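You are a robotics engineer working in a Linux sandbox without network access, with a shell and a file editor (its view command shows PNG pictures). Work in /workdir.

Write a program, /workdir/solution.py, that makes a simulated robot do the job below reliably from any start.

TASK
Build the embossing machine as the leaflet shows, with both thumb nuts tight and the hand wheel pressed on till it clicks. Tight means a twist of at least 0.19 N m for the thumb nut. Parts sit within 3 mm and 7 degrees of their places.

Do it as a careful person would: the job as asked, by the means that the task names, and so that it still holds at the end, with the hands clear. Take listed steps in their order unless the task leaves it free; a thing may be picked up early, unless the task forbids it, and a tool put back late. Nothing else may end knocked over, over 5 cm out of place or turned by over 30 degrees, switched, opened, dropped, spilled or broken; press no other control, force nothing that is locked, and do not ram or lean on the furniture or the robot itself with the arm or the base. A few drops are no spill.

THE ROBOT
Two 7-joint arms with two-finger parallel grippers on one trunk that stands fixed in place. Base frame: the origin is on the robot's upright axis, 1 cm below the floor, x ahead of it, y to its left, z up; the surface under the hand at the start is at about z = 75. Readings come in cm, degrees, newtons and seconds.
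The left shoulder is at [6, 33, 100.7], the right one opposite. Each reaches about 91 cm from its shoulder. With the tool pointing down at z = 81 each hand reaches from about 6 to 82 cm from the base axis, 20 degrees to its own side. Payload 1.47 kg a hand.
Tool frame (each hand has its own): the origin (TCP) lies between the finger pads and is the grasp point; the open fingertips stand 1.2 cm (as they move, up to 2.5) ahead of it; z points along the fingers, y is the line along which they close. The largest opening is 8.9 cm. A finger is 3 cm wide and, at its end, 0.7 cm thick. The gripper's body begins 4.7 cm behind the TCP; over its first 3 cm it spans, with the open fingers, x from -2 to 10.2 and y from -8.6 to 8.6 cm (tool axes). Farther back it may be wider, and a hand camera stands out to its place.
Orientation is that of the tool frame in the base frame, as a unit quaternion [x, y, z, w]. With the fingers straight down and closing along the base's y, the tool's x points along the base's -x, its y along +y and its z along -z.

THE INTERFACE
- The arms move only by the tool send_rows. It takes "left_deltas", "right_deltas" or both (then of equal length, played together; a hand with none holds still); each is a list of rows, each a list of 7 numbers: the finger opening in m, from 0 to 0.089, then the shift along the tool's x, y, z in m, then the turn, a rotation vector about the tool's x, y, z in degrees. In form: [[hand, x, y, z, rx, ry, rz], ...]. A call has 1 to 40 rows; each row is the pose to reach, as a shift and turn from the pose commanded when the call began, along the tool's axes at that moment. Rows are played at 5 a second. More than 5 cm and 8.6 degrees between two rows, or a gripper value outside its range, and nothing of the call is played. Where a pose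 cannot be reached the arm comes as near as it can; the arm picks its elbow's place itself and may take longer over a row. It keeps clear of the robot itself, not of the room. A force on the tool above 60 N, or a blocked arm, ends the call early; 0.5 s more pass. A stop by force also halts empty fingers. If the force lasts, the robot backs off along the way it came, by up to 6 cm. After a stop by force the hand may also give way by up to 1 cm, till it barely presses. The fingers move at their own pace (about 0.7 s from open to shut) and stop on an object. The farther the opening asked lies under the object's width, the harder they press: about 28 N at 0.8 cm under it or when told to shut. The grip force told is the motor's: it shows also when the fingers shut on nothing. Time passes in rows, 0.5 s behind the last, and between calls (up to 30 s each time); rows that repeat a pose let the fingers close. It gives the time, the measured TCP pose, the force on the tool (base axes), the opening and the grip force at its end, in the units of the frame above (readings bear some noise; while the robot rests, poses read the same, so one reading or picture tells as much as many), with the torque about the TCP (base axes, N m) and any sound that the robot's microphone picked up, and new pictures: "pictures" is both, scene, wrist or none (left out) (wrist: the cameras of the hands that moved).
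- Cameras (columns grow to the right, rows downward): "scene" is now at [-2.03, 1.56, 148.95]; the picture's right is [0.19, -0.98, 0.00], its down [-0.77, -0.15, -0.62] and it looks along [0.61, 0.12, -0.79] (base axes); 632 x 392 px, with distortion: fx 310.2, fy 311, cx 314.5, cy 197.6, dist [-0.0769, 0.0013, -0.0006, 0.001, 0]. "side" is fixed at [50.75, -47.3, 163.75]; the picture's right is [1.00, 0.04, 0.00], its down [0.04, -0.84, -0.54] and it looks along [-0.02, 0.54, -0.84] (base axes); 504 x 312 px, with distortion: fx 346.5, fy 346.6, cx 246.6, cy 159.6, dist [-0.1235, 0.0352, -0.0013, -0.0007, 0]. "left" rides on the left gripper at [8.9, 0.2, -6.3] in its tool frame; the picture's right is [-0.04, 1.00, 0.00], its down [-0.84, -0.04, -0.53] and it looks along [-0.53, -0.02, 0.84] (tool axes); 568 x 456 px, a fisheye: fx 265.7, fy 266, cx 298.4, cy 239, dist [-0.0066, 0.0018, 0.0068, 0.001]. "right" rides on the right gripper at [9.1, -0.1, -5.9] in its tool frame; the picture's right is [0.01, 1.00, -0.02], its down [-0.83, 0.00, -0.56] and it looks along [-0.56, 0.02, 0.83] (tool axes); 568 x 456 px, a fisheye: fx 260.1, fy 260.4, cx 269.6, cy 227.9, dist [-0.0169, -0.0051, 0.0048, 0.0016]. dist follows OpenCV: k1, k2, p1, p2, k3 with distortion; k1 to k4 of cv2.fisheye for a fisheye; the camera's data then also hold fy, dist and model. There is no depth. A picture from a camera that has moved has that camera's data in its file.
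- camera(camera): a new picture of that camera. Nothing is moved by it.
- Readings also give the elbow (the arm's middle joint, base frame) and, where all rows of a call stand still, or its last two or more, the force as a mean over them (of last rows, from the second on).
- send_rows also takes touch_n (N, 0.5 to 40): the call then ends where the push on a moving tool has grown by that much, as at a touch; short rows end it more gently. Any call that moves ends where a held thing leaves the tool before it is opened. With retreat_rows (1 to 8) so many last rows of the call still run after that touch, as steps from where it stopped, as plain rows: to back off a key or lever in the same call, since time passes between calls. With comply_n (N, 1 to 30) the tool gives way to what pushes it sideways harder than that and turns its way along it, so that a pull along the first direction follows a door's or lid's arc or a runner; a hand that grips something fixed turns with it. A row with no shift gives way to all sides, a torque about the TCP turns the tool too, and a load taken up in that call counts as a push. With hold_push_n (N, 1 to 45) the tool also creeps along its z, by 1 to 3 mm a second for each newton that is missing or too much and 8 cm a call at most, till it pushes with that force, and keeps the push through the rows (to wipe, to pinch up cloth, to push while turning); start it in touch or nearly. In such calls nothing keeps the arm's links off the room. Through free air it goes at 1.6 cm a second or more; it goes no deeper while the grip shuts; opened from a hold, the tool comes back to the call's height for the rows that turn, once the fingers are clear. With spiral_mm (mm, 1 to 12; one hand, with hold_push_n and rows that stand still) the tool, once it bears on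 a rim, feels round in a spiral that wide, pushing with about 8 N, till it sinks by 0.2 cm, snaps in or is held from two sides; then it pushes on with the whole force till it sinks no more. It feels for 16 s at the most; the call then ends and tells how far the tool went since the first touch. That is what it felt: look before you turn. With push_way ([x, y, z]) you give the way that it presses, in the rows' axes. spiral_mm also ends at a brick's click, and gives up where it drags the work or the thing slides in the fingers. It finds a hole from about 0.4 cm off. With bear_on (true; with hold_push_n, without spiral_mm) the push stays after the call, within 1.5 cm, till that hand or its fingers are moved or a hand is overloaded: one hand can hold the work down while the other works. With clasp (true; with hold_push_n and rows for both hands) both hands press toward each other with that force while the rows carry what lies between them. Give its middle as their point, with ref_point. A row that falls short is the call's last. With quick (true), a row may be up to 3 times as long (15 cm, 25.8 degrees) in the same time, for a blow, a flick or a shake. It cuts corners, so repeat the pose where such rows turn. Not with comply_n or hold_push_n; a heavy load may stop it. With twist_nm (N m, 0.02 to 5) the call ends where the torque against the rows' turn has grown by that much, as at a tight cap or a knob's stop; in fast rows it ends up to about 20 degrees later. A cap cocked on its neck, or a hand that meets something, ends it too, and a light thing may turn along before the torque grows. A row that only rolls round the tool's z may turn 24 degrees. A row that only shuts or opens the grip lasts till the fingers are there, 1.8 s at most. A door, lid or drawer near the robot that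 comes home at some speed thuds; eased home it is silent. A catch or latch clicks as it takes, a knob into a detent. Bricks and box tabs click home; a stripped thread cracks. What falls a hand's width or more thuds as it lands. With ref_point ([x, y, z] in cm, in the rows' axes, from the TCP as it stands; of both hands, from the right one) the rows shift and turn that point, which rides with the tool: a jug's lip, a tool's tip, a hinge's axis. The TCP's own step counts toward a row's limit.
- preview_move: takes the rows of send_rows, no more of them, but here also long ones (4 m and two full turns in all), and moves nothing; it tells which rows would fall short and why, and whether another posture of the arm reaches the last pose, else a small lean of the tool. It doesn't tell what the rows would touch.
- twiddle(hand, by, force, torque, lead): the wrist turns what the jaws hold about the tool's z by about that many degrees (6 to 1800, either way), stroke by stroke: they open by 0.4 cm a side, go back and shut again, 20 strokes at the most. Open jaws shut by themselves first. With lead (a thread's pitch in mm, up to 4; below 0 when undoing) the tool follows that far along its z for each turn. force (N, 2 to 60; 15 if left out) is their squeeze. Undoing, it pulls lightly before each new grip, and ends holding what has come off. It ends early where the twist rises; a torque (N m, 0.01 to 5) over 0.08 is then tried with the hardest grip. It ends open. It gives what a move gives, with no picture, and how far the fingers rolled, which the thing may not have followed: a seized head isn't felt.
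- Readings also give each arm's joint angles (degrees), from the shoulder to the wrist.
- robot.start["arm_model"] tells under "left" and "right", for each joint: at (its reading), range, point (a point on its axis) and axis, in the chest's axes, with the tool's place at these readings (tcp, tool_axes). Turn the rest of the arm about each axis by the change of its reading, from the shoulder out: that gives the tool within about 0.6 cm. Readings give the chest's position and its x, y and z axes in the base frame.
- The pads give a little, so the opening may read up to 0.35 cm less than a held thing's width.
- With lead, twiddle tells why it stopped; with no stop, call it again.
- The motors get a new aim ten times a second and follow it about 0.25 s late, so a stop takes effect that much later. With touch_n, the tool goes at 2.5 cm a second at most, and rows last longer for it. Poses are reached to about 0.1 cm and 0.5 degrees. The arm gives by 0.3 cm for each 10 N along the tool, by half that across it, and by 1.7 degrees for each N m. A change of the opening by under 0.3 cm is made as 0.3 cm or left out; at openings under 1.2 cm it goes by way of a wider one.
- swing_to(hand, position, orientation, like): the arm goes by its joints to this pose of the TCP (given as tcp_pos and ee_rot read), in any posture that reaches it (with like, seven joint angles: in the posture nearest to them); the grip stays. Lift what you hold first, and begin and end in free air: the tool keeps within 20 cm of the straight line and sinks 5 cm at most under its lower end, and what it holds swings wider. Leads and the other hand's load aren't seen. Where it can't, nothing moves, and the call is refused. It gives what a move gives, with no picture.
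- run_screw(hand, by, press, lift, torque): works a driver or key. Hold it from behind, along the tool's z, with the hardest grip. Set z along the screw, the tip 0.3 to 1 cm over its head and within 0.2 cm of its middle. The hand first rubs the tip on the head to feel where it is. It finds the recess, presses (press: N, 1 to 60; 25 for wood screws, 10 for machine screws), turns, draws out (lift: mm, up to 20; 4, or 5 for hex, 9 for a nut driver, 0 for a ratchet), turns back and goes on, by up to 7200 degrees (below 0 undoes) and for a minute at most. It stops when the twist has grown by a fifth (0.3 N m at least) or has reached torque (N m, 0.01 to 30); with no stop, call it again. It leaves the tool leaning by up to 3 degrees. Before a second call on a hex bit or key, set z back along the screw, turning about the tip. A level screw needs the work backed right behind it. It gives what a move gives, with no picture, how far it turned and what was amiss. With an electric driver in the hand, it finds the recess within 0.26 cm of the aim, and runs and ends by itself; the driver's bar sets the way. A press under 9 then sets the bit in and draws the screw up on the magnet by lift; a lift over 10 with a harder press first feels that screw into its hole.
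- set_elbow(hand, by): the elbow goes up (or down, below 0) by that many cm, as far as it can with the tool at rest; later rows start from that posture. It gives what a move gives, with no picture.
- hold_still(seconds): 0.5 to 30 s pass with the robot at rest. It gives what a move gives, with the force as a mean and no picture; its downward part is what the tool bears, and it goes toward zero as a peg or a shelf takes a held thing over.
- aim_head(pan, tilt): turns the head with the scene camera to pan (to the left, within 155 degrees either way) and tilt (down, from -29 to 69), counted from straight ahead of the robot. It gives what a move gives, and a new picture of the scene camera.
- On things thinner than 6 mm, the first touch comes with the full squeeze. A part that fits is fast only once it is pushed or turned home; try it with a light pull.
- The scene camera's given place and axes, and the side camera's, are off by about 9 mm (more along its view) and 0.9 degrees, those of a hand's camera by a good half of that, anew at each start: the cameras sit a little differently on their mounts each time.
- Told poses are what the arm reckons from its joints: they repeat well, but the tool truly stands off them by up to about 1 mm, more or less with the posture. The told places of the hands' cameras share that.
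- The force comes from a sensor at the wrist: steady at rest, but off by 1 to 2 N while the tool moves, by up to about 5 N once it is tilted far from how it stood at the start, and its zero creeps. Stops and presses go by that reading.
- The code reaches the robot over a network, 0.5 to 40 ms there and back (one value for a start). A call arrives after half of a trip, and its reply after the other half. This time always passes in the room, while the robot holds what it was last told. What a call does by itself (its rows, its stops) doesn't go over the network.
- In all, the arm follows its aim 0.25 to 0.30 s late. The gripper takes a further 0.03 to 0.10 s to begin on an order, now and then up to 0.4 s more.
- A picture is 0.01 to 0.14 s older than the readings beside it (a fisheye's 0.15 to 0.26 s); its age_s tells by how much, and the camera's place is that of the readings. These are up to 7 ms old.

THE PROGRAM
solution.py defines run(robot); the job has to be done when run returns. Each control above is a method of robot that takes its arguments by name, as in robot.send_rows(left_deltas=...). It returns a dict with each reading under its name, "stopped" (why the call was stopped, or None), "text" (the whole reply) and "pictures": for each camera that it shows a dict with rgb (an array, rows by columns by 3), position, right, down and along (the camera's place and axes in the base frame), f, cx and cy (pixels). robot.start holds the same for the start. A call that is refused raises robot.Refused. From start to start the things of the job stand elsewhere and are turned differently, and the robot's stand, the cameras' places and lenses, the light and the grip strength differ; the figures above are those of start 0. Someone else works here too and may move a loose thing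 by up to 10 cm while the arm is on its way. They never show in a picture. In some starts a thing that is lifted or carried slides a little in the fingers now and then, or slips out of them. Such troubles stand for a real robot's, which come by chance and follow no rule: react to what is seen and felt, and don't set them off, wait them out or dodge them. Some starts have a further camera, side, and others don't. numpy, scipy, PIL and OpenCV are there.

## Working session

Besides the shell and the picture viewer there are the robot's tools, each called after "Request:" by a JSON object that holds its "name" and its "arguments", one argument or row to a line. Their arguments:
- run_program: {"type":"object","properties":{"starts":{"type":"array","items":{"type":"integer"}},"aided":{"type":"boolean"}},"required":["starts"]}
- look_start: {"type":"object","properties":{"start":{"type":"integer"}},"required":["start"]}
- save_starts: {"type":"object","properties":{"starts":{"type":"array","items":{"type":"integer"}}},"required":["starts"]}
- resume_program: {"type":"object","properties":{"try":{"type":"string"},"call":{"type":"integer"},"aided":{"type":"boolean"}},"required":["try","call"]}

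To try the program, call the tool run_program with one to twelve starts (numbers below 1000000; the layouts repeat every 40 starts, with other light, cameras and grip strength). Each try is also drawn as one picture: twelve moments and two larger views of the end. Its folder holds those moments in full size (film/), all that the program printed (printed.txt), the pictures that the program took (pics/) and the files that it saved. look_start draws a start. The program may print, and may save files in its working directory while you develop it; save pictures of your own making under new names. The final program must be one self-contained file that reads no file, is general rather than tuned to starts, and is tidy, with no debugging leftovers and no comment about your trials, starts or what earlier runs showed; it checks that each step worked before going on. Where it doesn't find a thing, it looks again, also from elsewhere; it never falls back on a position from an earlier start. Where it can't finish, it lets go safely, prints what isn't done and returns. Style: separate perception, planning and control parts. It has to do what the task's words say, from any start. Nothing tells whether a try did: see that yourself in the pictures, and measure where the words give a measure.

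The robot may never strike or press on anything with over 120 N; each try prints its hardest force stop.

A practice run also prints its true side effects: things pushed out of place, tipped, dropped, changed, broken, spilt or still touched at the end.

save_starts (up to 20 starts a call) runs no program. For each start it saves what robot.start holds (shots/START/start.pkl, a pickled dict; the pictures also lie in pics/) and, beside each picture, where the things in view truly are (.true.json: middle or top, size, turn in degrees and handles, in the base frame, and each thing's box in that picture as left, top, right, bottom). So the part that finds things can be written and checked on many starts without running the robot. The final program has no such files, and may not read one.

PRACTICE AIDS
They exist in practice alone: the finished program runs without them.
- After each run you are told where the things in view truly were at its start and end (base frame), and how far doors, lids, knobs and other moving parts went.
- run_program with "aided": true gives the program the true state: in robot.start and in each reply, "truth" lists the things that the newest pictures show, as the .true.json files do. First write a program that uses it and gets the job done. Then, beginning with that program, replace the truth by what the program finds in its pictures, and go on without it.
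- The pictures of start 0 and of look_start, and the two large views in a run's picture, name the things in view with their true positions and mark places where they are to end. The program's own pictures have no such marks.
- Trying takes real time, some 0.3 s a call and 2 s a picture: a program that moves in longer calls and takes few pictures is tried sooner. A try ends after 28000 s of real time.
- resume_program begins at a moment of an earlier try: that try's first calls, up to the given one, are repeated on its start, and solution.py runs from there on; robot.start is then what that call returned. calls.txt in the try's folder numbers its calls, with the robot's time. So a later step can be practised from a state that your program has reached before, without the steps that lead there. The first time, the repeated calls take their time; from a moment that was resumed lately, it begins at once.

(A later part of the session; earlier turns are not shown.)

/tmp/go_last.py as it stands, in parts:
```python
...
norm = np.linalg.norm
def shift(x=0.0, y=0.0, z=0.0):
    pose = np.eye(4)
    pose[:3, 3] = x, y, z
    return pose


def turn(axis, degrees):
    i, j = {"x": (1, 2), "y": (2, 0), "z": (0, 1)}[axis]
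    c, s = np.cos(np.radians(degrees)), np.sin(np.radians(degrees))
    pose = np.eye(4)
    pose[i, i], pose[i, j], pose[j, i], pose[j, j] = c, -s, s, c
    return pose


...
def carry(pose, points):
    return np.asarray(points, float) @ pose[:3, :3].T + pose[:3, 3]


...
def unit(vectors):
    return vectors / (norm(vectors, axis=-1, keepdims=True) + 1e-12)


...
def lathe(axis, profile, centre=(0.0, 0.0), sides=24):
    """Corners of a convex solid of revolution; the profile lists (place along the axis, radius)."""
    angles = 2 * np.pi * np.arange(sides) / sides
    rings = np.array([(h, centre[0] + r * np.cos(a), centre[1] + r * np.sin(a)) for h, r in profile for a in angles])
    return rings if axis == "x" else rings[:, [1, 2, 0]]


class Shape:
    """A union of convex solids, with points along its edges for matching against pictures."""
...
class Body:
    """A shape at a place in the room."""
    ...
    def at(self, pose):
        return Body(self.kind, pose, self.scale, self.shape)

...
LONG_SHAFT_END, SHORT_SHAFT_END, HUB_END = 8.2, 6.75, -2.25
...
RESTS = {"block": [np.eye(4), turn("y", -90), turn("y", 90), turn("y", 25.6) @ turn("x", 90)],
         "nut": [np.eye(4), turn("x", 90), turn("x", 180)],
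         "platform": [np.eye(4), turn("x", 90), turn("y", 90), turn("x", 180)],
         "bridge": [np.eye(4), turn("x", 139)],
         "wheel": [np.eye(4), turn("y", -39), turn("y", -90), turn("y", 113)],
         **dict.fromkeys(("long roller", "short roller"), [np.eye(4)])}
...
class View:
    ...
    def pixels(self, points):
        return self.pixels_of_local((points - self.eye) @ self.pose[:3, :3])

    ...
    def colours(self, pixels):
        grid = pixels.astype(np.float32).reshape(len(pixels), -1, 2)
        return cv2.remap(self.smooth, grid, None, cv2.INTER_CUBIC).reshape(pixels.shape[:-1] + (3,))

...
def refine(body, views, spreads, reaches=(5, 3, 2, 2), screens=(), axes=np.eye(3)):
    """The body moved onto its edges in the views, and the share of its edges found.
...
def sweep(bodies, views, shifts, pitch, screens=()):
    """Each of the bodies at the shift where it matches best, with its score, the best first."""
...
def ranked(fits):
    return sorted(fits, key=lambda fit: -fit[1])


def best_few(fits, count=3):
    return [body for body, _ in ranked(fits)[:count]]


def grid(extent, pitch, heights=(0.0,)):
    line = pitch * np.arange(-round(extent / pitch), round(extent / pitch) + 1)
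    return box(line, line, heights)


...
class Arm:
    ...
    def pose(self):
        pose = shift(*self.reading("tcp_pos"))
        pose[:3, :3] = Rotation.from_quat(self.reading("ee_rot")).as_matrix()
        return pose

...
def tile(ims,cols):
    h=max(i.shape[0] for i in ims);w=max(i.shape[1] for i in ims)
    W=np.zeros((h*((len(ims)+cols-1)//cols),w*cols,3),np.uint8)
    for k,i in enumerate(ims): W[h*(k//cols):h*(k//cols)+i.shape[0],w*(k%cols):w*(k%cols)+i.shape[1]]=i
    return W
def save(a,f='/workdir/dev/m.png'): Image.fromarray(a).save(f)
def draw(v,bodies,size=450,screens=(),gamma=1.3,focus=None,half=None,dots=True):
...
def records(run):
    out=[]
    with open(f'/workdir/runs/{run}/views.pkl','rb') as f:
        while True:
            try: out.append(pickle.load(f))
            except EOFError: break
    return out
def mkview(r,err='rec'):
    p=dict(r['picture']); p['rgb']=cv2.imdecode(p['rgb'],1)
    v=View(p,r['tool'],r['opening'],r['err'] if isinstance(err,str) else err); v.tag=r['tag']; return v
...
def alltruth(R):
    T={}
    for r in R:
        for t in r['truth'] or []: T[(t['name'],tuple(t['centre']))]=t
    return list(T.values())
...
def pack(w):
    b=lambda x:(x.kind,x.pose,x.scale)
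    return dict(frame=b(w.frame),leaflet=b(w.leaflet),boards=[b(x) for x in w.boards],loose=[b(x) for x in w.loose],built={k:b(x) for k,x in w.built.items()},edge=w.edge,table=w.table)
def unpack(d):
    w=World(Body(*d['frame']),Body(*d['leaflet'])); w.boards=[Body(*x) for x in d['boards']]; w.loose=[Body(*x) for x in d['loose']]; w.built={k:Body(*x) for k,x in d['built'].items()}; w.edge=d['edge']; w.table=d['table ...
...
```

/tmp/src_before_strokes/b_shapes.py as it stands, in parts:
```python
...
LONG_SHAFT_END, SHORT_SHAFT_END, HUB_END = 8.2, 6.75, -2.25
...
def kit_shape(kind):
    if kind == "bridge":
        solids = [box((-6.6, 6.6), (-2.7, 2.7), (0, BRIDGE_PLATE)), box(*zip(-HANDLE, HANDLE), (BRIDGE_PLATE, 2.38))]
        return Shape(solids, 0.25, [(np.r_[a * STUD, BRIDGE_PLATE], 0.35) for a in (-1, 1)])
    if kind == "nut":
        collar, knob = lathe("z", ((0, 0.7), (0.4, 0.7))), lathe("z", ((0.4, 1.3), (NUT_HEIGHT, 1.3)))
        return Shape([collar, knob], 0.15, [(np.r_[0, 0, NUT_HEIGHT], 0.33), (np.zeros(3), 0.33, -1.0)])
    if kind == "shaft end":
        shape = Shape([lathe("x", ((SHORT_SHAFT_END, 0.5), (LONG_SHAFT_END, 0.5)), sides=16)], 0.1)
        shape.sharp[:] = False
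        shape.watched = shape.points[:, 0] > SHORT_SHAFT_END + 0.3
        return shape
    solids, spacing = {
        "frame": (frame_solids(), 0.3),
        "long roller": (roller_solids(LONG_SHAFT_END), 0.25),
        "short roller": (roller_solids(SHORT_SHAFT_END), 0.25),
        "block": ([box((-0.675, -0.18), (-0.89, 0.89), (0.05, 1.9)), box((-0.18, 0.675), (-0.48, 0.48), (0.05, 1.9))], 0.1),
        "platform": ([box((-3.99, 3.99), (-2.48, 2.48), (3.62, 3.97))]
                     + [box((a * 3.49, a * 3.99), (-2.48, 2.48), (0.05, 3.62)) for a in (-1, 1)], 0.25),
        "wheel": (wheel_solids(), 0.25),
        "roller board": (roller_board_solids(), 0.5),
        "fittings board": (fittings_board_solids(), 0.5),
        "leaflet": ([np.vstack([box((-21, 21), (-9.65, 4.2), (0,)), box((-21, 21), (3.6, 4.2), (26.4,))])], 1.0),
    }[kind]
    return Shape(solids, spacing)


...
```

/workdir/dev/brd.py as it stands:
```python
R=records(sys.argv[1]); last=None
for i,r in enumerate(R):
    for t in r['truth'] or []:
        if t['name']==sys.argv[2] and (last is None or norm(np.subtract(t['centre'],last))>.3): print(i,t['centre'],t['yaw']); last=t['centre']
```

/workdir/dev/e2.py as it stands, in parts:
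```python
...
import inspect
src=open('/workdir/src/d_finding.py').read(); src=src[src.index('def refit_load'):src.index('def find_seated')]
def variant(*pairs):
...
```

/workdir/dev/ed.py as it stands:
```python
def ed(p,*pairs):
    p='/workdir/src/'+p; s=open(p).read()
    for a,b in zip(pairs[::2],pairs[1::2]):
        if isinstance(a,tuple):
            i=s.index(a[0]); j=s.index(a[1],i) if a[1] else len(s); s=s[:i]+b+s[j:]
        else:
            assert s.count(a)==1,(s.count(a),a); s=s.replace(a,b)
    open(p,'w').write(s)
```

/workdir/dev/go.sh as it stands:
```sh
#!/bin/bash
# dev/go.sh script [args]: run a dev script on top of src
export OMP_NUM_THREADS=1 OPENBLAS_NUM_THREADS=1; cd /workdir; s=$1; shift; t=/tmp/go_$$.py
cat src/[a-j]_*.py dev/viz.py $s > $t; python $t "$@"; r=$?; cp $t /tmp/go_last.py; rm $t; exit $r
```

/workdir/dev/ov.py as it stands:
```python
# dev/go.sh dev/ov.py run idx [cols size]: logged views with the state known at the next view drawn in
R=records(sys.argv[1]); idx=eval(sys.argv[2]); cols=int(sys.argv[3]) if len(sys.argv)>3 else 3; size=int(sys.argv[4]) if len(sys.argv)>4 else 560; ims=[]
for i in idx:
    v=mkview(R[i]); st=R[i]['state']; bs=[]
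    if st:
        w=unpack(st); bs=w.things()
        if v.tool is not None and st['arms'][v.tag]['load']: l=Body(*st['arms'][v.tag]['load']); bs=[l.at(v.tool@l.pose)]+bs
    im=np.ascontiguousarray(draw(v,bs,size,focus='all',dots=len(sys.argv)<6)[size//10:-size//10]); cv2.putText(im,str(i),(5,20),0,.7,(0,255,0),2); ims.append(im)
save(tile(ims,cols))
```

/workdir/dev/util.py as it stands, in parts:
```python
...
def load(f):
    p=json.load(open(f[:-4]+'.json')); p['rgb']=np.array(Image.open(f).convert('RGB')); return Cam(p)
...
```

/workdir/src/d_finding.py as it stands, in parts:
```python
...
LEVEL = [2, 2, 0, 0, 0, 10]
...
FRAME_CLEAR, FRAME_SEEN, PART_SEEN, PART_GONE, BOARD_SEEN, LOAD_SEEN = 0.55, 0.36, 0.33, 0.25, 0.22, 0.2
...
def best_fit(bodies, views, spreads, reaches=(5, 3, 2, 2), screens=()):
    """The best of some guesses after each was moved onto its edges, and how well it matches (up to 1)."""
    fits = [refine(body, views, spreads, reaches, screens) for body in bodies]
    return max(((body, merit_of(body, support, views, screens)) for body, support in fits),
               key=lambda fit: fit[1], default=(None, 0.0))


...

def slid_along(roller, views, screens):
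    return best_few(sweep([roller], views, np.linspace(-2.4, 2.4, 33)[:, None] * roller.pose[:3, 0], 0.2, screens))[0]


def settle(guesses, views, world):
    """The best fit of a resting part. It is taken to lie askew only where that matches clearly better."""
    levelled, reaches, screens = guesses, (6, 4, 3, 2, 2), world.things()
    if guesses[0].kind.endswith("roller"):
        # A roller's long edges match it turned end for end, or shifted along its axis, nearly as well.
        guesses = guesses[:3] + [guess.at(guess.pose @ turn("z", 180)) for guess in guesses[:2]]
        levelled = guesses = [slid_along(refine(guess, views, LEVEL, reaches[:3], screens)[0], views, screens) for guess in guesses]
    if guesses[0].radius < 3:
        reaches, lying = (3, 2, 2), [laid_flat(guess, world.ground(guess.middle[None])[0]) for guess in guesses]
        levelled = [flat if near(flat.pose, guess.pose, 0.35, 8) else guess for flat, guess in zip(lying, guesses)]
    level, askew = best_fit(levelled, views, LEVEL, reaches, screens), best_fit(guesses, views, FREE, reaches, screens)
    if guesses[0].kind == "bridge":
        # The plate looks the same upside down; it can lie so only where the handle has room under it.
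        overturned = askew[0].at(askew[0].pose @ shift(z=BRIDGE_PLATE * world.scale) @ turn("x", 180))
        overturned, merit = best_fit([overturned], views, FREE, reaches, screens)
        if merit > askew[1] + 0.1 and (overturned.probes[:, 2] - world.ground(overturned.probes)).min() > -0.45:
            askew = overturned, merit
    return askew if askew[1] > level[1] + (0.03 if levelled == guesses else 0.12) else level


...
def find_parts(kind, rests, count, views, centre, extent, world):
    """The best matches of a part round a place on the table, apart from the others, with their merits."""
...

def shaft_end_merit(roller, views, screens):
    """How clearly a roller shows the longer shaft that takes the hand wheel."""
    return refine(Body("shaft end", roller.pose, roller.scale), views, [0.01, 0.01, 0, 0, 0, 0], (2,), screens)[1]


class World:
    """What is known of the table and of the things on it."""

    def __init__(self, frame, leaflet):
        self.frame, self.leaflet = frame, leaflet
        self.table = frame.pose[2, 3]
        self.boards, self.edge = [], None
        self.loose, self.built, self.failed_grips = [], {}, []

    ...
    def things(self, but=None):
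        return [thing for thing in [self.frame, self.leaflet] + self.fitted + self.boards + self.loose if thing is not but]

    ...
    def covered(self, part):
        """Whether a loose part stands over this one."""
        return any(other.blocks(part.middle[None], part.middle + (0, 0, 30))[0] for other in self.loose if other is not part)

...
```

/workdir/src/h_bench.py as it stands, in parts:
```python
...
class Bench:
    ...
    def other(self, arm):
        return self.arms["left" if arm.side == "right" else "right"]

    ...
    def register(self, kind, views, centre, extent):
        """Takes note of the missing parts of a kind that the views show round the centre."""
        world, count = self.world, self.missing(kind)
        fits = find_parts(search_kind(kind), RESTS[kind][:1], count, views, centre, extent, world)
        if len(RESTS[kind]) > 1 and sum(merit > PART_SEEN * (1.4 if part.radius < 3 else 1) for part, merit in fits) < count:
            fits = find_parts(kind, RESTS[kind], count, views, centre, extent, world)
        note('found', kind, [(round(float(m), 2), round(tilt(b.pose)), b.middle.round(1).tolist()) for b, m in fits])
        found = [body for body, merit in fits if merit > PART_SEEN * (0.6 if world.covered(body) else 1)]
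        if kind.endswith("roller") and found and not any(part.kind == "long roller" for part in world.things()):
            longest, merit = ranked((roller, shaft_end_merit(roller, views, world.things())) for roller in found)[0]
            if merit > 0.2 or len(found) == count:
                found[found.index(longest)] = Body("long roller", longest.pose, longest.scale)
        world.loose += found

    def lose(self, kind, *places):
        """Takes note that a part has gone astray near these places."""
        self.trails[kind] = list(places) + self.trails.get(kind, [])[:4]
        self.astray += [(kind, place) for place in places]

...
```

```bash
cd /workdir && cat > dev/rl3.py <<'E'
ims=[]
for run in sys.argv[1:]:
    R=records(run); T=[t for t in alltruth(R[:15]) if t['name']=='long roller']
    k=next((i for i,r in enumerate(R) if r['state'] and any(p[0].endswith('roller') for p in r['state']['loose'])),None)
    w=unpack(R[k]['state']); p=[p for p in w.loose if p.kind=='long roller'][0]
    e=Body('shaft end',p.pose,p.scale)
    ims+=[draw(mkview(R[i]),[e],260,focus=e.middle,half=22,dots=d) for d in (0,1) for i in range(k-3,k)]
save(tile(ims,6))
E
dev/go.sh dev/rl3.py 049_start125 048_start82 049_start91 040_start41
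```

```text
(no output)
```

View /workdir/dev/m.png

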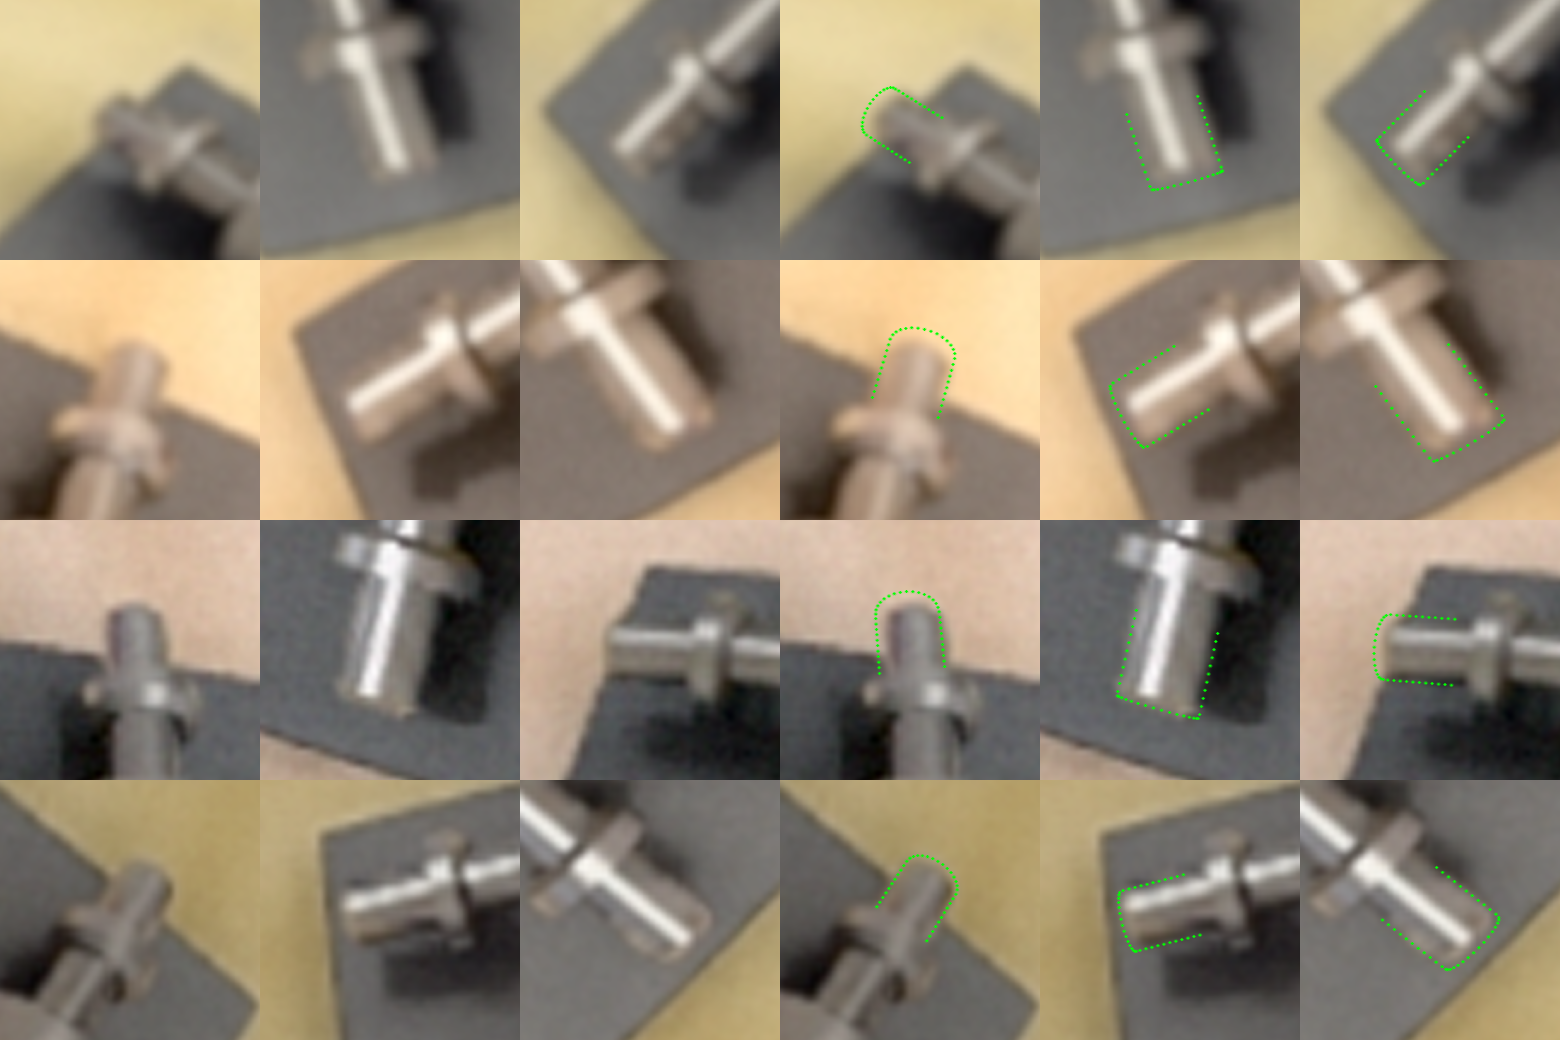

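```bash
cd /workdir && cat > /tmp/e.py <<'E'
from ed import ed
ed('d_finding.py',('''        guesses = guesses[:3] + [guess.at''','''    if guesses[0].radius < 3'''),'''        roller = ranked(refine(guess, views, LEVEL, reaches, screens) for guess in guesses)[0][0]
        levelled = guesses = [roller.at(roller.pose @ shift(x) @ turn("z", yaw)) for yaw in (0, 180) for x in np.linspace(-1.5, 1.5, 5)]
''',('''def slid_along''','''def settle(guesses'''),'')
E
PYTHONPATH=dev python /tmp/e.py
cat > dev/rl2.py <<'E'
D={}
for run in sys.argv[2:]:
    R=records(run); T=[t for t in alltruth(R[:15]) if t['name'].endswith('roller')]
    k=next((i for i,r in enumerate(R) if r['state'] and any(p[0].endswith('roller') for p in r['state']['loose'])),None)
    if k is None or not T: continue
    w=unpack(R[k]['state']); w.loose=[p for p in w.loose if not p.kind.endswith('roller')]
    V=[mkview(R[i]) for i in range(k-3,k)]
    t0=time.time(); fits=find_parts('short roller',RESTS['short roller'],2,V,w.boards[0].pose[:3,3],9,w); out=[]; d=[]
    for p,m in fits:
        t=min(T,key=lambda t:norm(t['centre']-p.middle)); q=Body(t['name'],p.pose,p.scale); d.append((q.kind,q.pose,q.scale))
        out.append(f"{t['name'][:5]} m={m:.2f} err={norm(t['centre']-q.middle):.2f}")
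        if m<.45 or norm(t['centre']-q.middle)>.3: print(run,out[-1],round(time.time()-t0))
    D[run]=(d,R[k-3:k],pack(w))
pickle.dump(D,open(sys.argv[1],'wb'))
E
(dev/go.sh dev/rl2.py /tmp/rla.pkl $(ls runs | grep -E '^(049|044|040)') > /tmp/a.txt &) ; sleep 2; dev/go.sh dev/rl2.py /tmp/rlb.pkl $(ls runs | grep -E '^(048|041|033)') > /tmp/b.txt; sleep 15; cat /tmp/a.txt /tmp/b.txt
cat > dev/rl4.py <<'E'
D={**pickle.load(open('/tmp/rla.pkl','rb')),**pickle.load(open('/tmp/rlb.pkl','rb'))}
def endshape(end,r):
    shape = Shape([lathe("x", ((SHORT_SHAFT_END, r), (end, r)), sides=16)], 0.1); shape.sharp[:] = False; shape.watched = shape.points[:, 0] > SHORT_SHAFT_END + 0.3; return shape
tests={}
for end,r,sp in ((8.2,.5,.01),(8.1,.5,.01),(8.1,.47,.01),(8.1,.47,.08)):
    tests[end,r,sp]=lambda p,V,S,sh=endshape(end,r),sp=sp: refine(Body('e',p.pose,p.scale,sh),V,[sp,sp,0,0,0,0],(2,2),S)[1]
def streak(p,V,S):
    out=[]
    for v in V:
        a,b=v.pixels(carry(p.placement,np.array([[7.3,0,0],[7.9,0,0]])))
        n=unit(b-a)[::-1]*(1,-1)*0.7*v.focal[0]/norm(carry(p.placement,np.array([7.6,0,0]))-v.eye)
        c=np.log(np.maximum(v.colours(np.linspace(a,b,5)[:,None]+np.linspace(-1,1,15)[:,None]*n),0)+10).mean(0)
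        out.append(np.minimum(norm(c-c[0],axis=1),norm(c-c[-1],axis=1)).max())
    return np.median(out)
tests['streak']=streak
res={k:{'long roller':[],'short roller':[]} for k in tests}
for run,(d,Rs,st) in D.items():
    V=[mkview(r) for r in Rs]; w=unpack(st)
    for x in d:
        for k,f in tests.items(): res[k][x[0]].append(f(Body(*x),V,w.things()))
for k,r in res.items(): print(k,np.sort(r['long roller'])[:5],np.sort(r['short roller'])[-5:],len(r['long roller']))
E
dev/go.sh dev/rl4.py
```

```text
040_start41 long  m=0.57 err=0.30 10
040_start50 long  m=0.32 err=0.59 10
040_start51 long  m=0.45 err=0.07 10
044_start65 long  m=0.36 err=0.25 10
049_start91 short m=0.44 err=0.30 14
049_start96 short m=0.41 err=0.46 13
041_start44 long  m=0.38 err=0.29 10
041_start57 long  m=0.42 err=0.08 10
041_start61 short m=0.53 err=0.31 10
041_start92 short m=0.41 err=0.50 10
041_start92 long  m=0.37 err=0.16 10
048_start84 long  m=0.38 err=0.19 13
(8.2, 0.5, 0.01) [0.036 0.169 0.182 0.208 0.222] [0.108 0.113 0.117 0.127 0.175] 60
(8.1, 0.5, 0.01) [0.063 0.201 0.236 0.255 0.272] [0.088 0.089 0.107 0.109 0.166] 60
(8.1, 0.47, 0.01) [0.054 0.174 0.192 0.219 0.38 ] [0.091 0.098 0.105 0.129 0.19 ] 60
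(8.1, 0.47, 0.08) [0.167 0.194 0.219 0.23  0.438] [0.109 0.118 0.127 0.197 0.259] 60
streak [0.297 0.38  0.388 0.405 0.425] [0.121 0.17  0.198 0.199 0.199] 60
```

```bash
cd /workdir && cat > /tmp/e.py <<'E'
from ed import ed
ed('d_finding.py',('''        roller = ranked(refine(guess''','''    if guesses[0].radius < 3'''),'''        roller = best_fit(guesses + [guess.at(guess.pose @ turn("z", 180)) for guess in guesses], views, LEVEL, reaches, screens)[0]
        turned = [roller.at(roller.pose @ turn("z", yaw)) for yaw in (-3, 0, 3, 177, 180, 183)]
        shifted = [roller.at(roller.pose @ shift(x)) for x in (0, -1.5, -0.75, 0.75)]
        levelled = guesses = shifted + best_few(sweep(turned, views, grid(1.8, 0.15), 0.2, screens))
''')
E
PYTHONPATH=dev python /tmp/e.py
(dev/go.sh dev/rl2.py /tmp/rla.pkl $(ls runs | grep -E '^(049|044|040)') > /tmp/a.txt &) ; sleep 2; dev/go.sh dev/rl2.py /tmp/rlb.pkl $(ls runs | grep -E '^(048|041|033)') > /tmp/b.txt; sleep 15; cat /tmp/a.txt /tmp/b.txt; sed -i "s/^res={k/tests['sum']=lambda *a: streak(*a)+tests[8.1,.5,.01](*a)\nres={k/" dev/rl4.py; dev/go.sh dev/rl4.py
```

```text
040_start51 long  m=0.45 err=0.07 10
040_start54 short m=0.53 err=0.38 11
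044_start65 long  m=0.36 err=0.25 10
041_start57 long  m=0.42 err=0.08 10
041_start61 short m=0.53 err=0.31 9
048_start84 long  m=0.44 err=0.17 10
(8.2, 0.5, 0.01) [0.169 0.222 0.232 0.246 0.288] [0.108 0.111 0.117 0.127 0.175] 60
(8.1, 0.5, 0.01) [0.236 0.272 0.276 0.34  0.352] [0.091 0.097 0.102 0.121 0.166] 60
(8.1, 0.47, 0.01) [0.192 0.38  0.381 0.384 0.434] [0.091 0.092 0.097 0.146 0.189] 60
(8.1, 0.47, 0.08) [0.23  0.433 0.437 0.438 0.448] [0.118 0.131 0.142 0.21  0.259] 60
streak [0.297 0.382 0.388 0.405 0.424] [0.116 0.17  0.197 0.198 0.198] 60
sum [0.777 0.78  0.829 0.886 0.922] [0.211 0.231 0.233 0.284 0.363] 60
```

```bash
cd /workdir && grep -n -m3 "stops so far" runs/049_start90/log.txt | cut -c1-400; cat src/g_arm.py
```

```text
1140:#891 t=1759.2 send_rows left n=2 {} p=[64.46, 11.91, 88.65] F=[-28.53, -12.28, 17.26] M=[0.03, 0.11, 0.0] w=2.74/0.2 q=[12, 35, 10, 82, -4, 64, 88] ['stops so far: 1, the hardest at 60 N', 'stopped in row 2 (left hand): the force on the tool passed its limit at 60 N (the readings are from after the stop); the commanded pose is now the measured one']
1141:#892 t=1761.2 send_rows left n=7 {} p=[64.66, 12.19, 92.19] F=[0.2, -0.5, 0.7] M=[0.15, -0.01, 0.0] w=2.74/0.0 q=[12, 33, 9, 78, -4, 70, 88] ['stops so far: 1, the hardest at 60 N']
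1142:#893 t=1762.6 send_rows left n=4 {} p=[63.24, 11.64, 91.26] F=[0.5, -0.35, 0.31] M=[0.14, 0.03, 0.01] w=8.88/0.0 q=[14, 30, 9, 85, -5, 65, 91] ['stops so far: 1, the hardest at 60 N']
# =====================================================================================================
# Control: the arms
# =====================================================================================================

class Trouble(Exception):
    """A step did not go as it should."""


class Link:
    """The robot's controls, keeping the latest readings."""

    def __init__(self, robot):
        self.robot, self.reply, self.clicked = robot, robot.start, False

    def call(self, control, **arguments):
        try:
            reply = getattr(self.robot, control)(**arguments)
        except self.robot.Refused as refusal:
            raise Trouble(f"{control} was refused: {refusal}") from refusal
        if "left_tcp_pos" in reply:
            self.reply = reply
        self.clicked |= any(sound in str(reply.get("heard")) for sound in ("snap", "click"))
        return reply

    def persist(self, title, step, attempts, seconds=900):
        """Tries a step until it goes without trouble, so often and so long at most. Returns whether it did."""
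        deadline = self.reply["time"] + seconds
        for _ in range(attempts):
            try:
                step()
                return True
            except Trouble as trouble:
                note('TROUBLE', trouble)
                print(f"{title}: {trouble}")
            if self.reply["time"] > deadline:
                break
        return False


class Arm:
    """One arm with its gripper and camera."""

    def __init__(self, link, side):
        self.link, self.side = link, side
        chest = shift(*link.reply["chest position"])
        chest[:3, :3] = np.array(link.reply["chest axes"]).T
        self.reach = Reach(link.robot.start["arm_model"][side], chest)
        self.grip = min(self.opening, WIDE_OPEN)
        self.mount_error = np.eye(4)
        self.load, self.load_width = None, 0.0

    def reading(self, name):
        return np.array(self.link.reply[f"{self.side}_{name}"], float)

    @property
    def pose(self):
        pose = shift(*self.reading("tcp_pos"))
        pose[:3, :3] = Rotation.from_quat(self.reading("ee_rot")).as_matrix()
        return pose

    @property
    def joints(self):
        return self.reading("joint angles")

    @property
    def opening(self):
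        return float(self.reading("grip_width"))

    @property
    def force(self):
        return self.reading("mean force" if f"{self.side}_mean force" in self.link.reply else "contact_force")

    @property
    def twist(self):
        """The torque against a forward roll of the tool."""
        return -self.reading("ft_torque") @ self.pose[:3, 2]

    @property
    def held(self):
        """The load, which is kept in the tool's axes, at its place in the room."""
        return self.load.at(self.pose @ self.load.pose)

    def rows(self, poses):
        steps = [to_step(inv(self.pose) @ pose) for pose in poses]
        return [[min(self.grip / 100, 0.089), *(step[:3] / 100).tolist(), *step[3:].tolist()] for step in steps]

    def send(self, poses, **options):
        return self.link.call("send_rows", **{f"{self.side}_deltas": self.rows(poses)}, **options)

    def follow(self, way, pace=3.0, spin=8.0, rest=0, **options):
        """Moves through the poses, at most so many cm and degrees a row, and rests for some rows."""
        poses = [self.pose]
        for goal in way:
            start, (distance, angle) = poses[-1], gap(poses[-1], goal)
            count = int(max(distance / pace, angle / spin)) + 1
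            poses += [between(start, goal, (k + 1) / count) for k in range(count)]
        poses = poses[1:] + poses[-1:] * rest
        for first in range(0, len(poses), 40):
            distance, angle = gap(self.pose, poses[first])
            if distance > 4.9 or angle > max(spin, 8.0) + 0.5:
                break
            if self.send(poses[first:first + 40], **options)["stopped"]:
                break
        return self.link.reply

    def move(self, pose, **options):
        return self.follow([pose], **options)

    def roll(self, angle, spin, wait=0, **options):
        """Rolls about the tool's z by at most so many degrees a row, after waiting for some rows."""
        angles = np.r_[np.zeros(wait), np.linspace(0, angle, int(np.ceil(abs(angle) / spin)) + 1)[1:], angle]
        return self.send([self.pose @ turn("z", angle) for angle in angles], **options)

        self.grip = float(np.clip(opening, 0.0, WIDE_OPEN))
        return self.send([self.pose] * 2)

    def shut_on(self, width):
        """Grips a thing of that width with the full force. Returns whether it is between the fingers."""
        self.set_grip(width - 1.4)
        return -0.5 < self.opening - width < 0.33

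    def swing(self, pose, posture):
        return self.link.call("swing_to", hand=self.side, position=pose[:3, 3].tolist(), like=posture.tolist(),
                              orientation=Rotation.from_matrix(pose[:3, :3]).as_quat().tolist())

    def travel(self, pose, posture, room, lowest):
        """Goes through free air to the pose. Where rows don't bring it there in about that posture, a swing does."""
        def way_from_here(level):
            way = plan_way(self.reach, (self.pose, self.joints), (pose, posture), room, level)
            if way is None:
                raise Trouble(f"the {self.side} arm finds no free way")
            return way

        def check(reply):
            if reply["stopped"]:
                raise Trouble(f"the {self.side} arm did not arrive: {reply['stopped']}")

        way = way_from_here(lowest)
        check(self.follow(way.rise + way.crossing + way.descent, rest=2))
        if not near(self.pose, pose, 0.5, 2) or abs(self.joints - posture)[[2, 6]].max() > 15:
            way = way_from_here(lowest + abs(self.joints - posture).max() / 12 - 5)
            if way.rise:
                check(self.follow(way.rise))
            check(self.swing(way.crossing[-1], way.posture))
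            if way.descent:
                check(self.follow(way.descent, rest=2))
        if not near(self.pose, pose, 1, 4):
            raise Trouble(f"the {self.side} arm fell short")

    def look(self):
        """A picture of the hand's camera. It is older than its readings, so the arm comes to rest first."""
        self.link.call("hold_still", seconds=0.5)
        picture = self.link.call("camera", camera=self.side)["pictures"][self.side]
        view = View(picture, self.pose, self.opening, self.mount_error)
        view.riders += [self.held] if self.load else []
        return view
```

```bash
cd /workdir && cat > /tmp/e.py <<'E'
from ed import ed
ed('b_shapes.py','''(LONG_SHAFT_END, 0.5)), sides=16)], 0.1)''','''(LONG_SHAFT_END - 0.1, 0.5)), sides=16)], 0.1)''')
ed('d_finding.py',('''def shaft_end_merit''','''class World'''),'''def streak_shown(view, rod):
    """How much the colour along the middle of a short rod differs from that on both its sides."""
    ends = view.pixels(rod.middle + np.outer((-0.2, 0.4), rod.pose[:3, 0]))
    aside = unit(ends[1] - ends[0])[::-1] * (1, -1) * 0.7 * view.focal[0] / norm(rod.middle - view.eye)
    colours = view.colours(np.linspace(*ends, 5)[:, None] + np.linspace(-aside, aside, 15))
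    profile = np.log(np.maximum(colours, 0) + 10).mean(0)
    return np.minimum(norm(profile - profile[0], axis=1), norm(profile - profile[-1], axis=1)).max()


def told_apart(roller, views, screens):
    """The roller as the long or the short one, by whether it shows the shaft's end that takes the hand wheel."""
    end = Body("shaft end", roller.pose, roller.scale)
    shown = refine(end, views, [0.01, 0.01, 0, 0, 0, 0], (2,), screens)[1] + np.median([streak_shown(view, end) for view in views])
    return Body("long roller" if shown > 0.55 else "short roller", roller.pose, roller.scale)


''')
ed('h_bench.py',('''        found = [body for body, merit in fits if merit > PART_SEEN * (0.6''','''    def lose('''),'''        for part in [part for part, merit in fits if merit > PART_SEEN * (0.6 if world.covered(part) else 1)]:
            if kind.endswith("roller"):
                part = told_apart(part, views, world.things())
                if any(other.kind == part.kind for other in world.things()):
                    # One of the two is mistaken, so both are looked for again.
                    world.loose = [other for other in world.loose if other.kind != part.kind]
                    continue
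            world.loose.append(part)

''')
E
PYTHONPATH=dev python /tmp/e.py; dev/lg.sh 049_start90 860 905 . 220; cat runs/049_start90/printed.txt | head -30
```

```text
#860 camera right view 121 
>> sight platform 0.88 [-0.03 0.1 -0. -0. 0. 0.02] e [ 0.12 0.03 -0.04] yaw -0.1 tilt 0
#861 right n=10 p=[74.53, -38.19, 81.56] F=[0.35, -0.41, -0.82] w=8.88/0.1 q=[4, 54, -8, 62, -4, 64, -89] 
#862 hold_still right n=0 {'seconds': 0.5} p=[74.54, -38.19, 81.57] F=[0.31, -0.39, -0.68] w=8.88/0.1 q=[4, 54, -8, 62, -4, 64, -89] 
#863 camera right view 122 
>> sight platform 0.88 [ 0.01 0.02 0. 0. -0. -0.13] e [ 0.14 0.03 -0.04] yaw 0.0 tilt 0
#864 right n=11 {'touch_n': 4.0} p=[74.52, -38.75, 78.33] F=[0.41, -0.33, -0.82] w=8.88/0.1 q=[3, 56, -8, 63, -4, 60, -90] 
#865 right n=4 {'touch_n': 4.0} p=[74.52, -38.76, 78.11] F=[0.4, -0.2, -0.79] w=8.88/0.0 q=[3, 57, -8, 63, -4, 60, -90] 
#866 right n=2 p=[74.53, -38.76, 78.14] F=[0.36, -0.22, -0.48] w=8.51/28.0 q=[3, 57, -8, 63, -4, 60, -90] 
#867 right n=8 {'touch_n': 12.0} p=[74.55, -38.74, 80.56] F=[0.44, -0.41, -1.37] w=8.51/28.0 q=[3, 55, -8, 62, -4, 63, -90] 
>> weight platform 0.69
>> tight way 1.33 2.48 1.33
#868 right n=40 p=[52.81, 8.63, 109.15] F=[0.6, -0.4, -1.3] w=8.51/27.4 q=[43, 36, 6, 47, -14, 96, -98] 
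#869 right n=16 p=[55.96, 14.74, 84.25] F=[0.44, -0.35, -1.4] w=8.51/27.9 q=[42, 51, 7, 63, -17, 65, -93] 
#870 hold_still right n=0 {'seconds': 0.5} p=[55.95, 14.74, 84.25] F=[0.24, -0.28, -1.07] w=8.51/27.5 q=[42, 51, 7, 63, -17, 65, -93] 
#871 camera right view 123 
>> load 0.81 [ 0.01 -0.1 -0.1 -0.95 0.01 -0.01] e [0.07 0.06 0.07] yaw 0.6 tilt 0
>> frame 0.69 [-0.06 0.13 0. 0. 0. 0.42] e [ 0.1 -0.01 -0.01] yaw -0.4 tilt 0
#872 right n=5 p=[56.09, 14.58, 81.81] F=[0.55, -0.64, -1.32] w=8.51/27.5 q=[43, 54, 5, 62, -15, 64, -94] 
#873 hold_still right n=0 {'seconds': 0.5} p=[56.09, 14.59, 81.83] F=[0.45, -0.67, -1.2] w=8.51/27.9 q=[43, 54, 5, 62, -15, 64, -94] 
#874 camera right view 124 
>> load 0.81 [-0. -0.01 -0.03 0.02 -0. 0. ] e [0.1 0.07 0.03] yaw 0.0 tilt 1
>> frame 0.67 [-0.03 0.06 0.01 0. 0. 0.24] e [ 0.1 -0.01 -0.02] yaw -0.4 tilt 0
#875 right n=3 p=[55.99, 14.56, 81.92] F=[0.55, -0.44, -1.19] w=8.51/27.3 q=[43, 53, 6, 63, -15, 63, -94] 
>> ===== front feed platform hover call 875 cpu 106
#876 right n=3 p=[55.99, 14.65, 81.87] F=[0.41, -0.36, -1.32] w=8.51/27.9 q=[43, 53, 5, 64, -15, 62, -94] 
#877 right n=20 {'touch_n': 6.0} p=[57.15, 13.89, 80.12] F=[0.4, -0.8, -0.3] w=8.51/28.1 q=[42, 55, 5, 63, -15, 61, -95] ["stopped in row 19 (right hand) touch
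>> lower (0, 0) [-0.03 0.07 0.16]
#878 right n=2 p=[57.15, 13.9, 80.12] F=[0.36, -0.54, -0.67] w=8.88/0.1 q=[42, 55, 5, 63, -15, 61, -95] 
#879 right n=7 p=[56.61, 14.19, 83.52] F=[0.4, -0.8, -0.6] w=8.88/0.0 q=[42, 52, 6, 62, -15, 65, -95] 
#880 hold_still right n=0 {'seconds': 0.5} p=[56.62, 14.17, 83.51] F=[0.45, -0.68, -0.68] w=8.88/0.2 q=[42, 52, 6, 62, -15, 65, -95] 
#881 camera right view 125 
>> frame 0.43 [-0.03 0.07 -0. 0. 0. 0.21] e [ 0.11 -0.02 -0.01] yaw -0.4 tilt 0
>> frame moved? 0.43 [-0.03 0.07 -0. 0. 0. 0.21] e [ 0.11 -0.02 -0.01] yaw -0.4 tilt 0
>> sits 0.87 [-0.03 -0.05 0.17] [-0.47 -0.23 0.31] e [-0. 0.03 0.2 ] yaw 0.6 tilt 0
>> ===== hand wheel call 881 cpu 108
>> tight way 1.51 1.82 3.0
#882 right n=40 p=[33.46, -41.47, 112.66] F=[0.6, -0.3, -1.0] w=8.88/0.2 q=[7, -37, -15, 122, -9, 94, -84] 
#883 right n=3 p=[32.07, -41.97, 112.02] F=[0.41, -0.69, -0.9] w=8.88/0.1 q=[6, -40, -15, 124, -10, 94, -83] 
#884 left n=26 p=[62.14, 10.67, 91.94] F=[0.41, -0.59, 0.34] w=2.66/0.1 q=[12, 29, 12, 87, -6, 65, 83] 
#885 hold_still right n=0 {'seconds': 0.5} p=[32.06, -41.98, 112.02] F=[0.5, -0.53, -0.7] w=8.88/0.1 q=[6, -40, -15, 124, -10, 94, -83] 
#886 camera left view 126 
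>> frame 0.67 [-0.04 -0.12 -0. 0. 0. -0.42] e [ 0.14 0.1 -0.01] yaw 0.0 tilt 0
#887 left n=12 {'touch_n': 4.0} p=[62.11, 10.78, 88.65] F=[0.41, -0.69, 0.86] w=2.66/0.0 q=[13, 30, 11, 90, -7, 61, 83] 
#888 left n=4 {'touch_n': 4.0} p=[62.1, 10.77, 88.38] F=[0.41, -0.6, 0.43] w=2.66/0.1 q=[13, 31, 11, 90, -7, 60, 83] 
#889 left n=2 p=[62.19, 10.72, 88.37] F=[2.57, -1.82, 0.37] w=1.48/27.7 q=[13, 30, 11, 90, -6, 60, 82] 
#890 left n=14 p=[63.47, 10.63, 89.08] F=[-33.19, -12.8, 16.92] w=1.52/28.1 q=[12, 34, 10, 82, -3, 66, 88] 
#891 left n=2 p=[64.46, 11.91, 88.65] F=[-28.53, -12.28, 17.26] w=2.74/0.2 q=[12, 35, 10, 82, -4, 64, 88] ['stops so far: 1, the hardest at 60 N', 'stopped in row 2 (left hand): the force on the tool passed its limit at 
#892 left n=7 p=[64.66, 12.19, 92.19] F=[0.2, -0.5, 0.7] w=2.74/0.0 q=[12, 33, 9, 78, -4, 70, 88] ['stops so far: 1, the hardest at 60 N']
#893 left n=4 p=[63.24, 11.64, 91.26] F=[0.5, -0.35, 0.31] w=8.88/0.0 q=[14, 30, 9, 85, -5, 65, 91] ['stops so far: 1, the hardest at 60 N']
#894 hold_still right n=0 {'seconds': 0.5} p=[32.07, -41.97, 112.03] F=[0.81, -0.48, -1.06] w=8.88/0.1 q=[6, -40, -15, 124, -10, 94, -83] ['stops so far: 1, the hardest at 60 N']
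#895 camera left view 127 
>> frame 0.65 [ 0.7 0.18 0. 0. 0. -0.8 ] e [ 0.06 -0.02 -0.03] yaw -0.5 tilt 0
#896 left n=27 p=[32.01, 41.99, 112.01] F=[0.22, -0.3, 0.51] w=8.88/0.0 q=[-8, -39, -7, 125, -5, 93, 97] ['stops so far: 1, the hardest at 60 N']
#897 right n=29 p=[72.23, -14.97, 89.77] F=[0.86, -0.6, -1.06] w=8.88/0.2 q=[16, 51, -2, 54, 2, 76, -63] ['stops so far: 1, the hardest at 60 N']
#898 hold_still right n=0 {'seconds': 0.5} p=[72.22, -14.99, 89.76] F=[0.76, -0.52, -1.09] w=8.88/0.0 q=[16, 50, -2, 54, 2, 76, -63] ['stops so far: 1, the hardest at 60 N']
#899 camera right view 128 
#900 right n=17 p=[72.18, -11.73, 87.96] F=[0.57, -0.6, -0.79] w=8.88/0.0 q=[11, 54, 14, 51, -11, 76, -145] ['stops so far: 1, the hardest at 60 N']
#901 hold_still right n=0 {'seconds': 0.5} p=[72.18, -11.73, 87.94] F=[0.47, -0.58, -0.88] w=8.88/0.0 q=[11, 54, 14, 51, -11, 76, -145] ['stops so far: 1, the hardest at 60 N']
#902 camera right view 129 
>> sight wheel 0.73 [ 0.01 -0.05 0.04 -0. 0.91 -0.17] e [ 0.11 0.05 -0.05] yaw -0.5 tilt 93
#903 right n=40 p=[73.04, -13.38, 84.24] F=[0.5, -0.6, -1.1] w=6.88/0.1 q=[22, 56, -19, 56, 31, 71, 81] ['stops so far: 1, the hardest at 60 N']
#904 right n=1 p=[73.04, -13.38, 84.23] F=[0.5, -0.6, -1.0] w=6.88/0.0 q=[22, 56, -19, 56, 31, 71, 81] ['stops so far: 1, the hardest at 60 N']
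#905 swing_to right n=0 p=[73.15, -13.42, 84.28] F=[0.6, -0.7, -1.0] w=6.88/0.1 q=[12, 54, 0, 57, 14, 68, 87] ['stops so far: 1, the hardest at 60 N']
The nut is tightened to 0.35 N m.
thumb nut at the wheel end: the fingers met something on their way to the nut
The nut is tightened to 0.35 N m.
The machine is built.
```

```bash
cd /workdir && dev/go.sh dev/ov.py 049_start90 "[126,127]" 2 800; dev/go.sh dev/brd.py 049_start90 "roller board"; dev/go.sh dev/brd.py 049_start90 "embosser frame"; sed -n '/def station_cost/,$p' src/f_plans.py; grep -n "def pressing_cost" -A22 src/f_plans.py
```

```text
3 [68.1, 34.7, 75.3] -91.0
3 [72.5, 10.4, 80.4] -78.0
17 [63.3, 7.7, 80.4] -57.0
101 [62.1, 10.6, 80.4] -123.0
127 [62.5, 9.4, 80.4] -116.0
135 [62.6, 10.1, 80.4] -119.0
    def station_cost(self, poses, seats):
        """How badly the arms reach the seats with the frame at each of the poses."""
        cost = np.zeros(len(poses))
        for seat in seats:
            place = seat.poses[0][:3, 3]
            hand = shift(*place) @ shift(z=max(seat.way[0, 2], 3.0) + 3.0)
            leans = {"platform": turn("x", -10 * np.sign(place[1])), "wheel": turn("y", 25)}
            tools = poses @ hand @ leans.get(seat.kind, np.eye(4)) @ TOOL_DOWN
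            short = {side: np.maximum(0, 2.0 - reach.slack(tools)) for side, reach in self.reaches.items()}
            owner = "left" if seat.kind in ROLLER_BOARD_KINDS else "right"
            cost += 3 * np.minimum(*short.values()) + 0.6 * np.minimum(short[owner], 10.0 if seat.kind == "platform" else 2.0)
            if seat.kind == "wheel":
                cost += 3 * short["right"] + self.pressing_cost(poses, place + seat.way[0])
        return cost

    def pressing_cost(self, poses, start):
        """How little room the wheel has at its start, and how badly the left hand can back the shaft, at each pose of the frame."""
        world, left = self.world, self.reaches["left"]
        crowd = np.vstack([thing.probes for thing in [world.leaflet] + world.boards])
        room = KDTree(crowd[crowd[:, 2] > world.table + 1.7, :2]).query((poses @ shift(*start))[:, :2, 3])[0]
        braces = poses @ shift(z=3) @ bracing(world.scale, 0)
        # The wrist is at its limit where the shaft points at the shoulder.
        askew = wrap(left.bearing(braces[:, :3, 3].T) - heading(poses.transpose(1, 2, 0)))
        return 2 * np.maximum(0, 7.0 - room) + 3 * np.maximum(0, 2.0 - left.slack(braces)) + np.maximum(0, 35 - askew) / 6

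    def station(self, due, later):
        """A better pose to which the frame can slide, so that the arms reach the seats; None if it stands well."""
        world, frame = self.world, self.world.frame
        yaws = range(-130, 131, 10) if world.built else range(-60, 61, 5)
        moves = np.array([(0, 0, 0), *itertools.product(range(-20, 9), range(-16, 17), yaws)], float)
        poses = np.array([shift(x, y) @ frame.pose @ turn("z", yaw) for x, y, yaw in moves])
        half, corners = frame.scale * frame.shape.high[:2], frame.scale * frame.shape.solids[0]
        margin = world.inside_edge(corners @ poses[:, :3, :3].swapaxes(1, 2) + poses[:, None, :3, 3]).min(1)
        cost = self.station_cost(poses, due) + 0.3 * self.station_cost(poses, later)
        cost += 0.8 * np.maximum(0, 1.0 - margin) if later else 3.0 * np.maximum(0, 1.5 - margin)
        for part in world.loose:
            cost += np.maximum(0, 3.5 + part.radius - (abs((inv(poses) @ np.r_[part.middle, 1])[:, :2]) - half).max(1))
        cost += norm(moves[:, :2], axis=1) / 20 + abs(moves[:, 2]) / 60
        crowd = np.vstack([thing.probes for thing in [world.leaflet] + world.boards + world.loose])
        crowd = crowd[(crowd[:, 2] < world.table + 6) & (norm(crowd - frame.middle, axis=1) < 40)]

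        def room(pose):
            return min((abs(carry(inv(pose), crowd)[:, :2]) - half).max(1).min(), world.inside_edge(carry(pose, corners)).min() + 4)

        for k in np.argsort(cost):
            if cost[k] > cost[0] - 1.0:
                break
            if margin[k] > -1.5 and room(poses[k]) > 1.0 and all(
                    room(between(frame.pose, poses[k], share)) > min(0.6, room(frame.pose) - 0.1) for share in np.linspace(0.1, 0.9, 9)):
                return poses[k]
        return None

    def frame_slide(self, goal):
        """The transfer that slides the frame to the goal: by the bridge's handle once that is fast, else by an upright."""
        world, scale, leans = self.world, self.world.scale, range(-40, 41, 10)
        kinds = [part.kind for part in world.built.values()]
        if "nut" in kinds:
            world = copy.copy(world)
            world.frame, world.built = world.machine, {}
            grasps = pinches((0, 0, (UPRIGHT_TOP + 1.9) * scale), 1.25 * scale, (0.9, 0.6, 0.3), leans)
        else:
            grasps = [grasp for a in (-1, 1) for grasp in
                      pinches(scale * np.array([a * STUD[0], -a * 0.9, 9.0]), 0.8 * scale, (0.9, 0.5), leans, [turn("z", 90)])
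                      + pinches(scale * np.array([a * STUD[0], 0, 9.5]), 5.2 * scale, (1.5,), leans, cost=1.0)]
        return Planner(world, self.reaches).transfer(world.frame, grasps, [goal], [(0, 0, 0)])
299:    def pressing_cost(self, poses, start):
300-        """How little room the wheel has at its start, and how badly the left hand can back the shaft, at each pose of the frame."""
301-        world, left = self.world, self.reaches["left"]
302-        crowd = np.vstack([thing.probes for thing in [world.leaflet] + world.boards])
303-        room = KDTree(crowd[crowd[:, 2] > world.table + 1.7, :2]).query((poses @ shift(*start))[:, :2, 3])[0]
304-        braces = poses @ shift(z=3) @ bracing(world.scale, 0)
305-        # The wrist is at its limit where the shaft points at the shoulder.
306-        askew = wrap(left.bearing(braces[:, :3, 3].T) - heading(poses.transpose(1, 2, 0)))
307-        return 2 * np.maximum(0, 7.0 - room) + 3 * np.maximum(0, 2.0 - left.slack(braces)) + np.maximum(0, 35 - askew) / 6
308-
309-    def station(self, due, later):
310-        """A better pose to which the frame can slide, so that the arms reach the seats; None if it stands well."""
311-        world, frame = self.world, self.world.frame
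312-        yaws = range(-130, 131, 10) if world.built else range(-60, 61, 5)
313-        moves = np.array([(0, 0, 0), *itertools.product(range(-20, 9), range(-16, 17), yaws)], float)
314-        poses = np.array([shift(x, y) @ frame.pose @ turn("z", yaw) for x, y, yaw in moves])
315-        half, corners = frame.scale * frame.shape.high[:2], frame.scale * frame.shape.solids[0]
316-        margin = world.inside_edge(corners @ poses[:, :3, :3].swapaxes(1, 2) + poses[:, None, :3, 3]).min(1)
317-        cost = self.station_cost(poses, due) + 0.3 * self.station_cost(poses, later)
318-        cost += 0.8 * np.maximum(0, 1.0 - margin) if later else 3.0 * np.maximum(0, 1.5 - margin)
319-        for part in world.loose:
320-            cost += np.maximum(0, 3.5 + part.radius - (abs((inv(poses) @ np.r_[part.middle, 1])[:, :2]) - half).max(1))
321-        cost += norm(moves[:, :2], axis=1) / 20 + abs(moves[:, 2]) / 60
```

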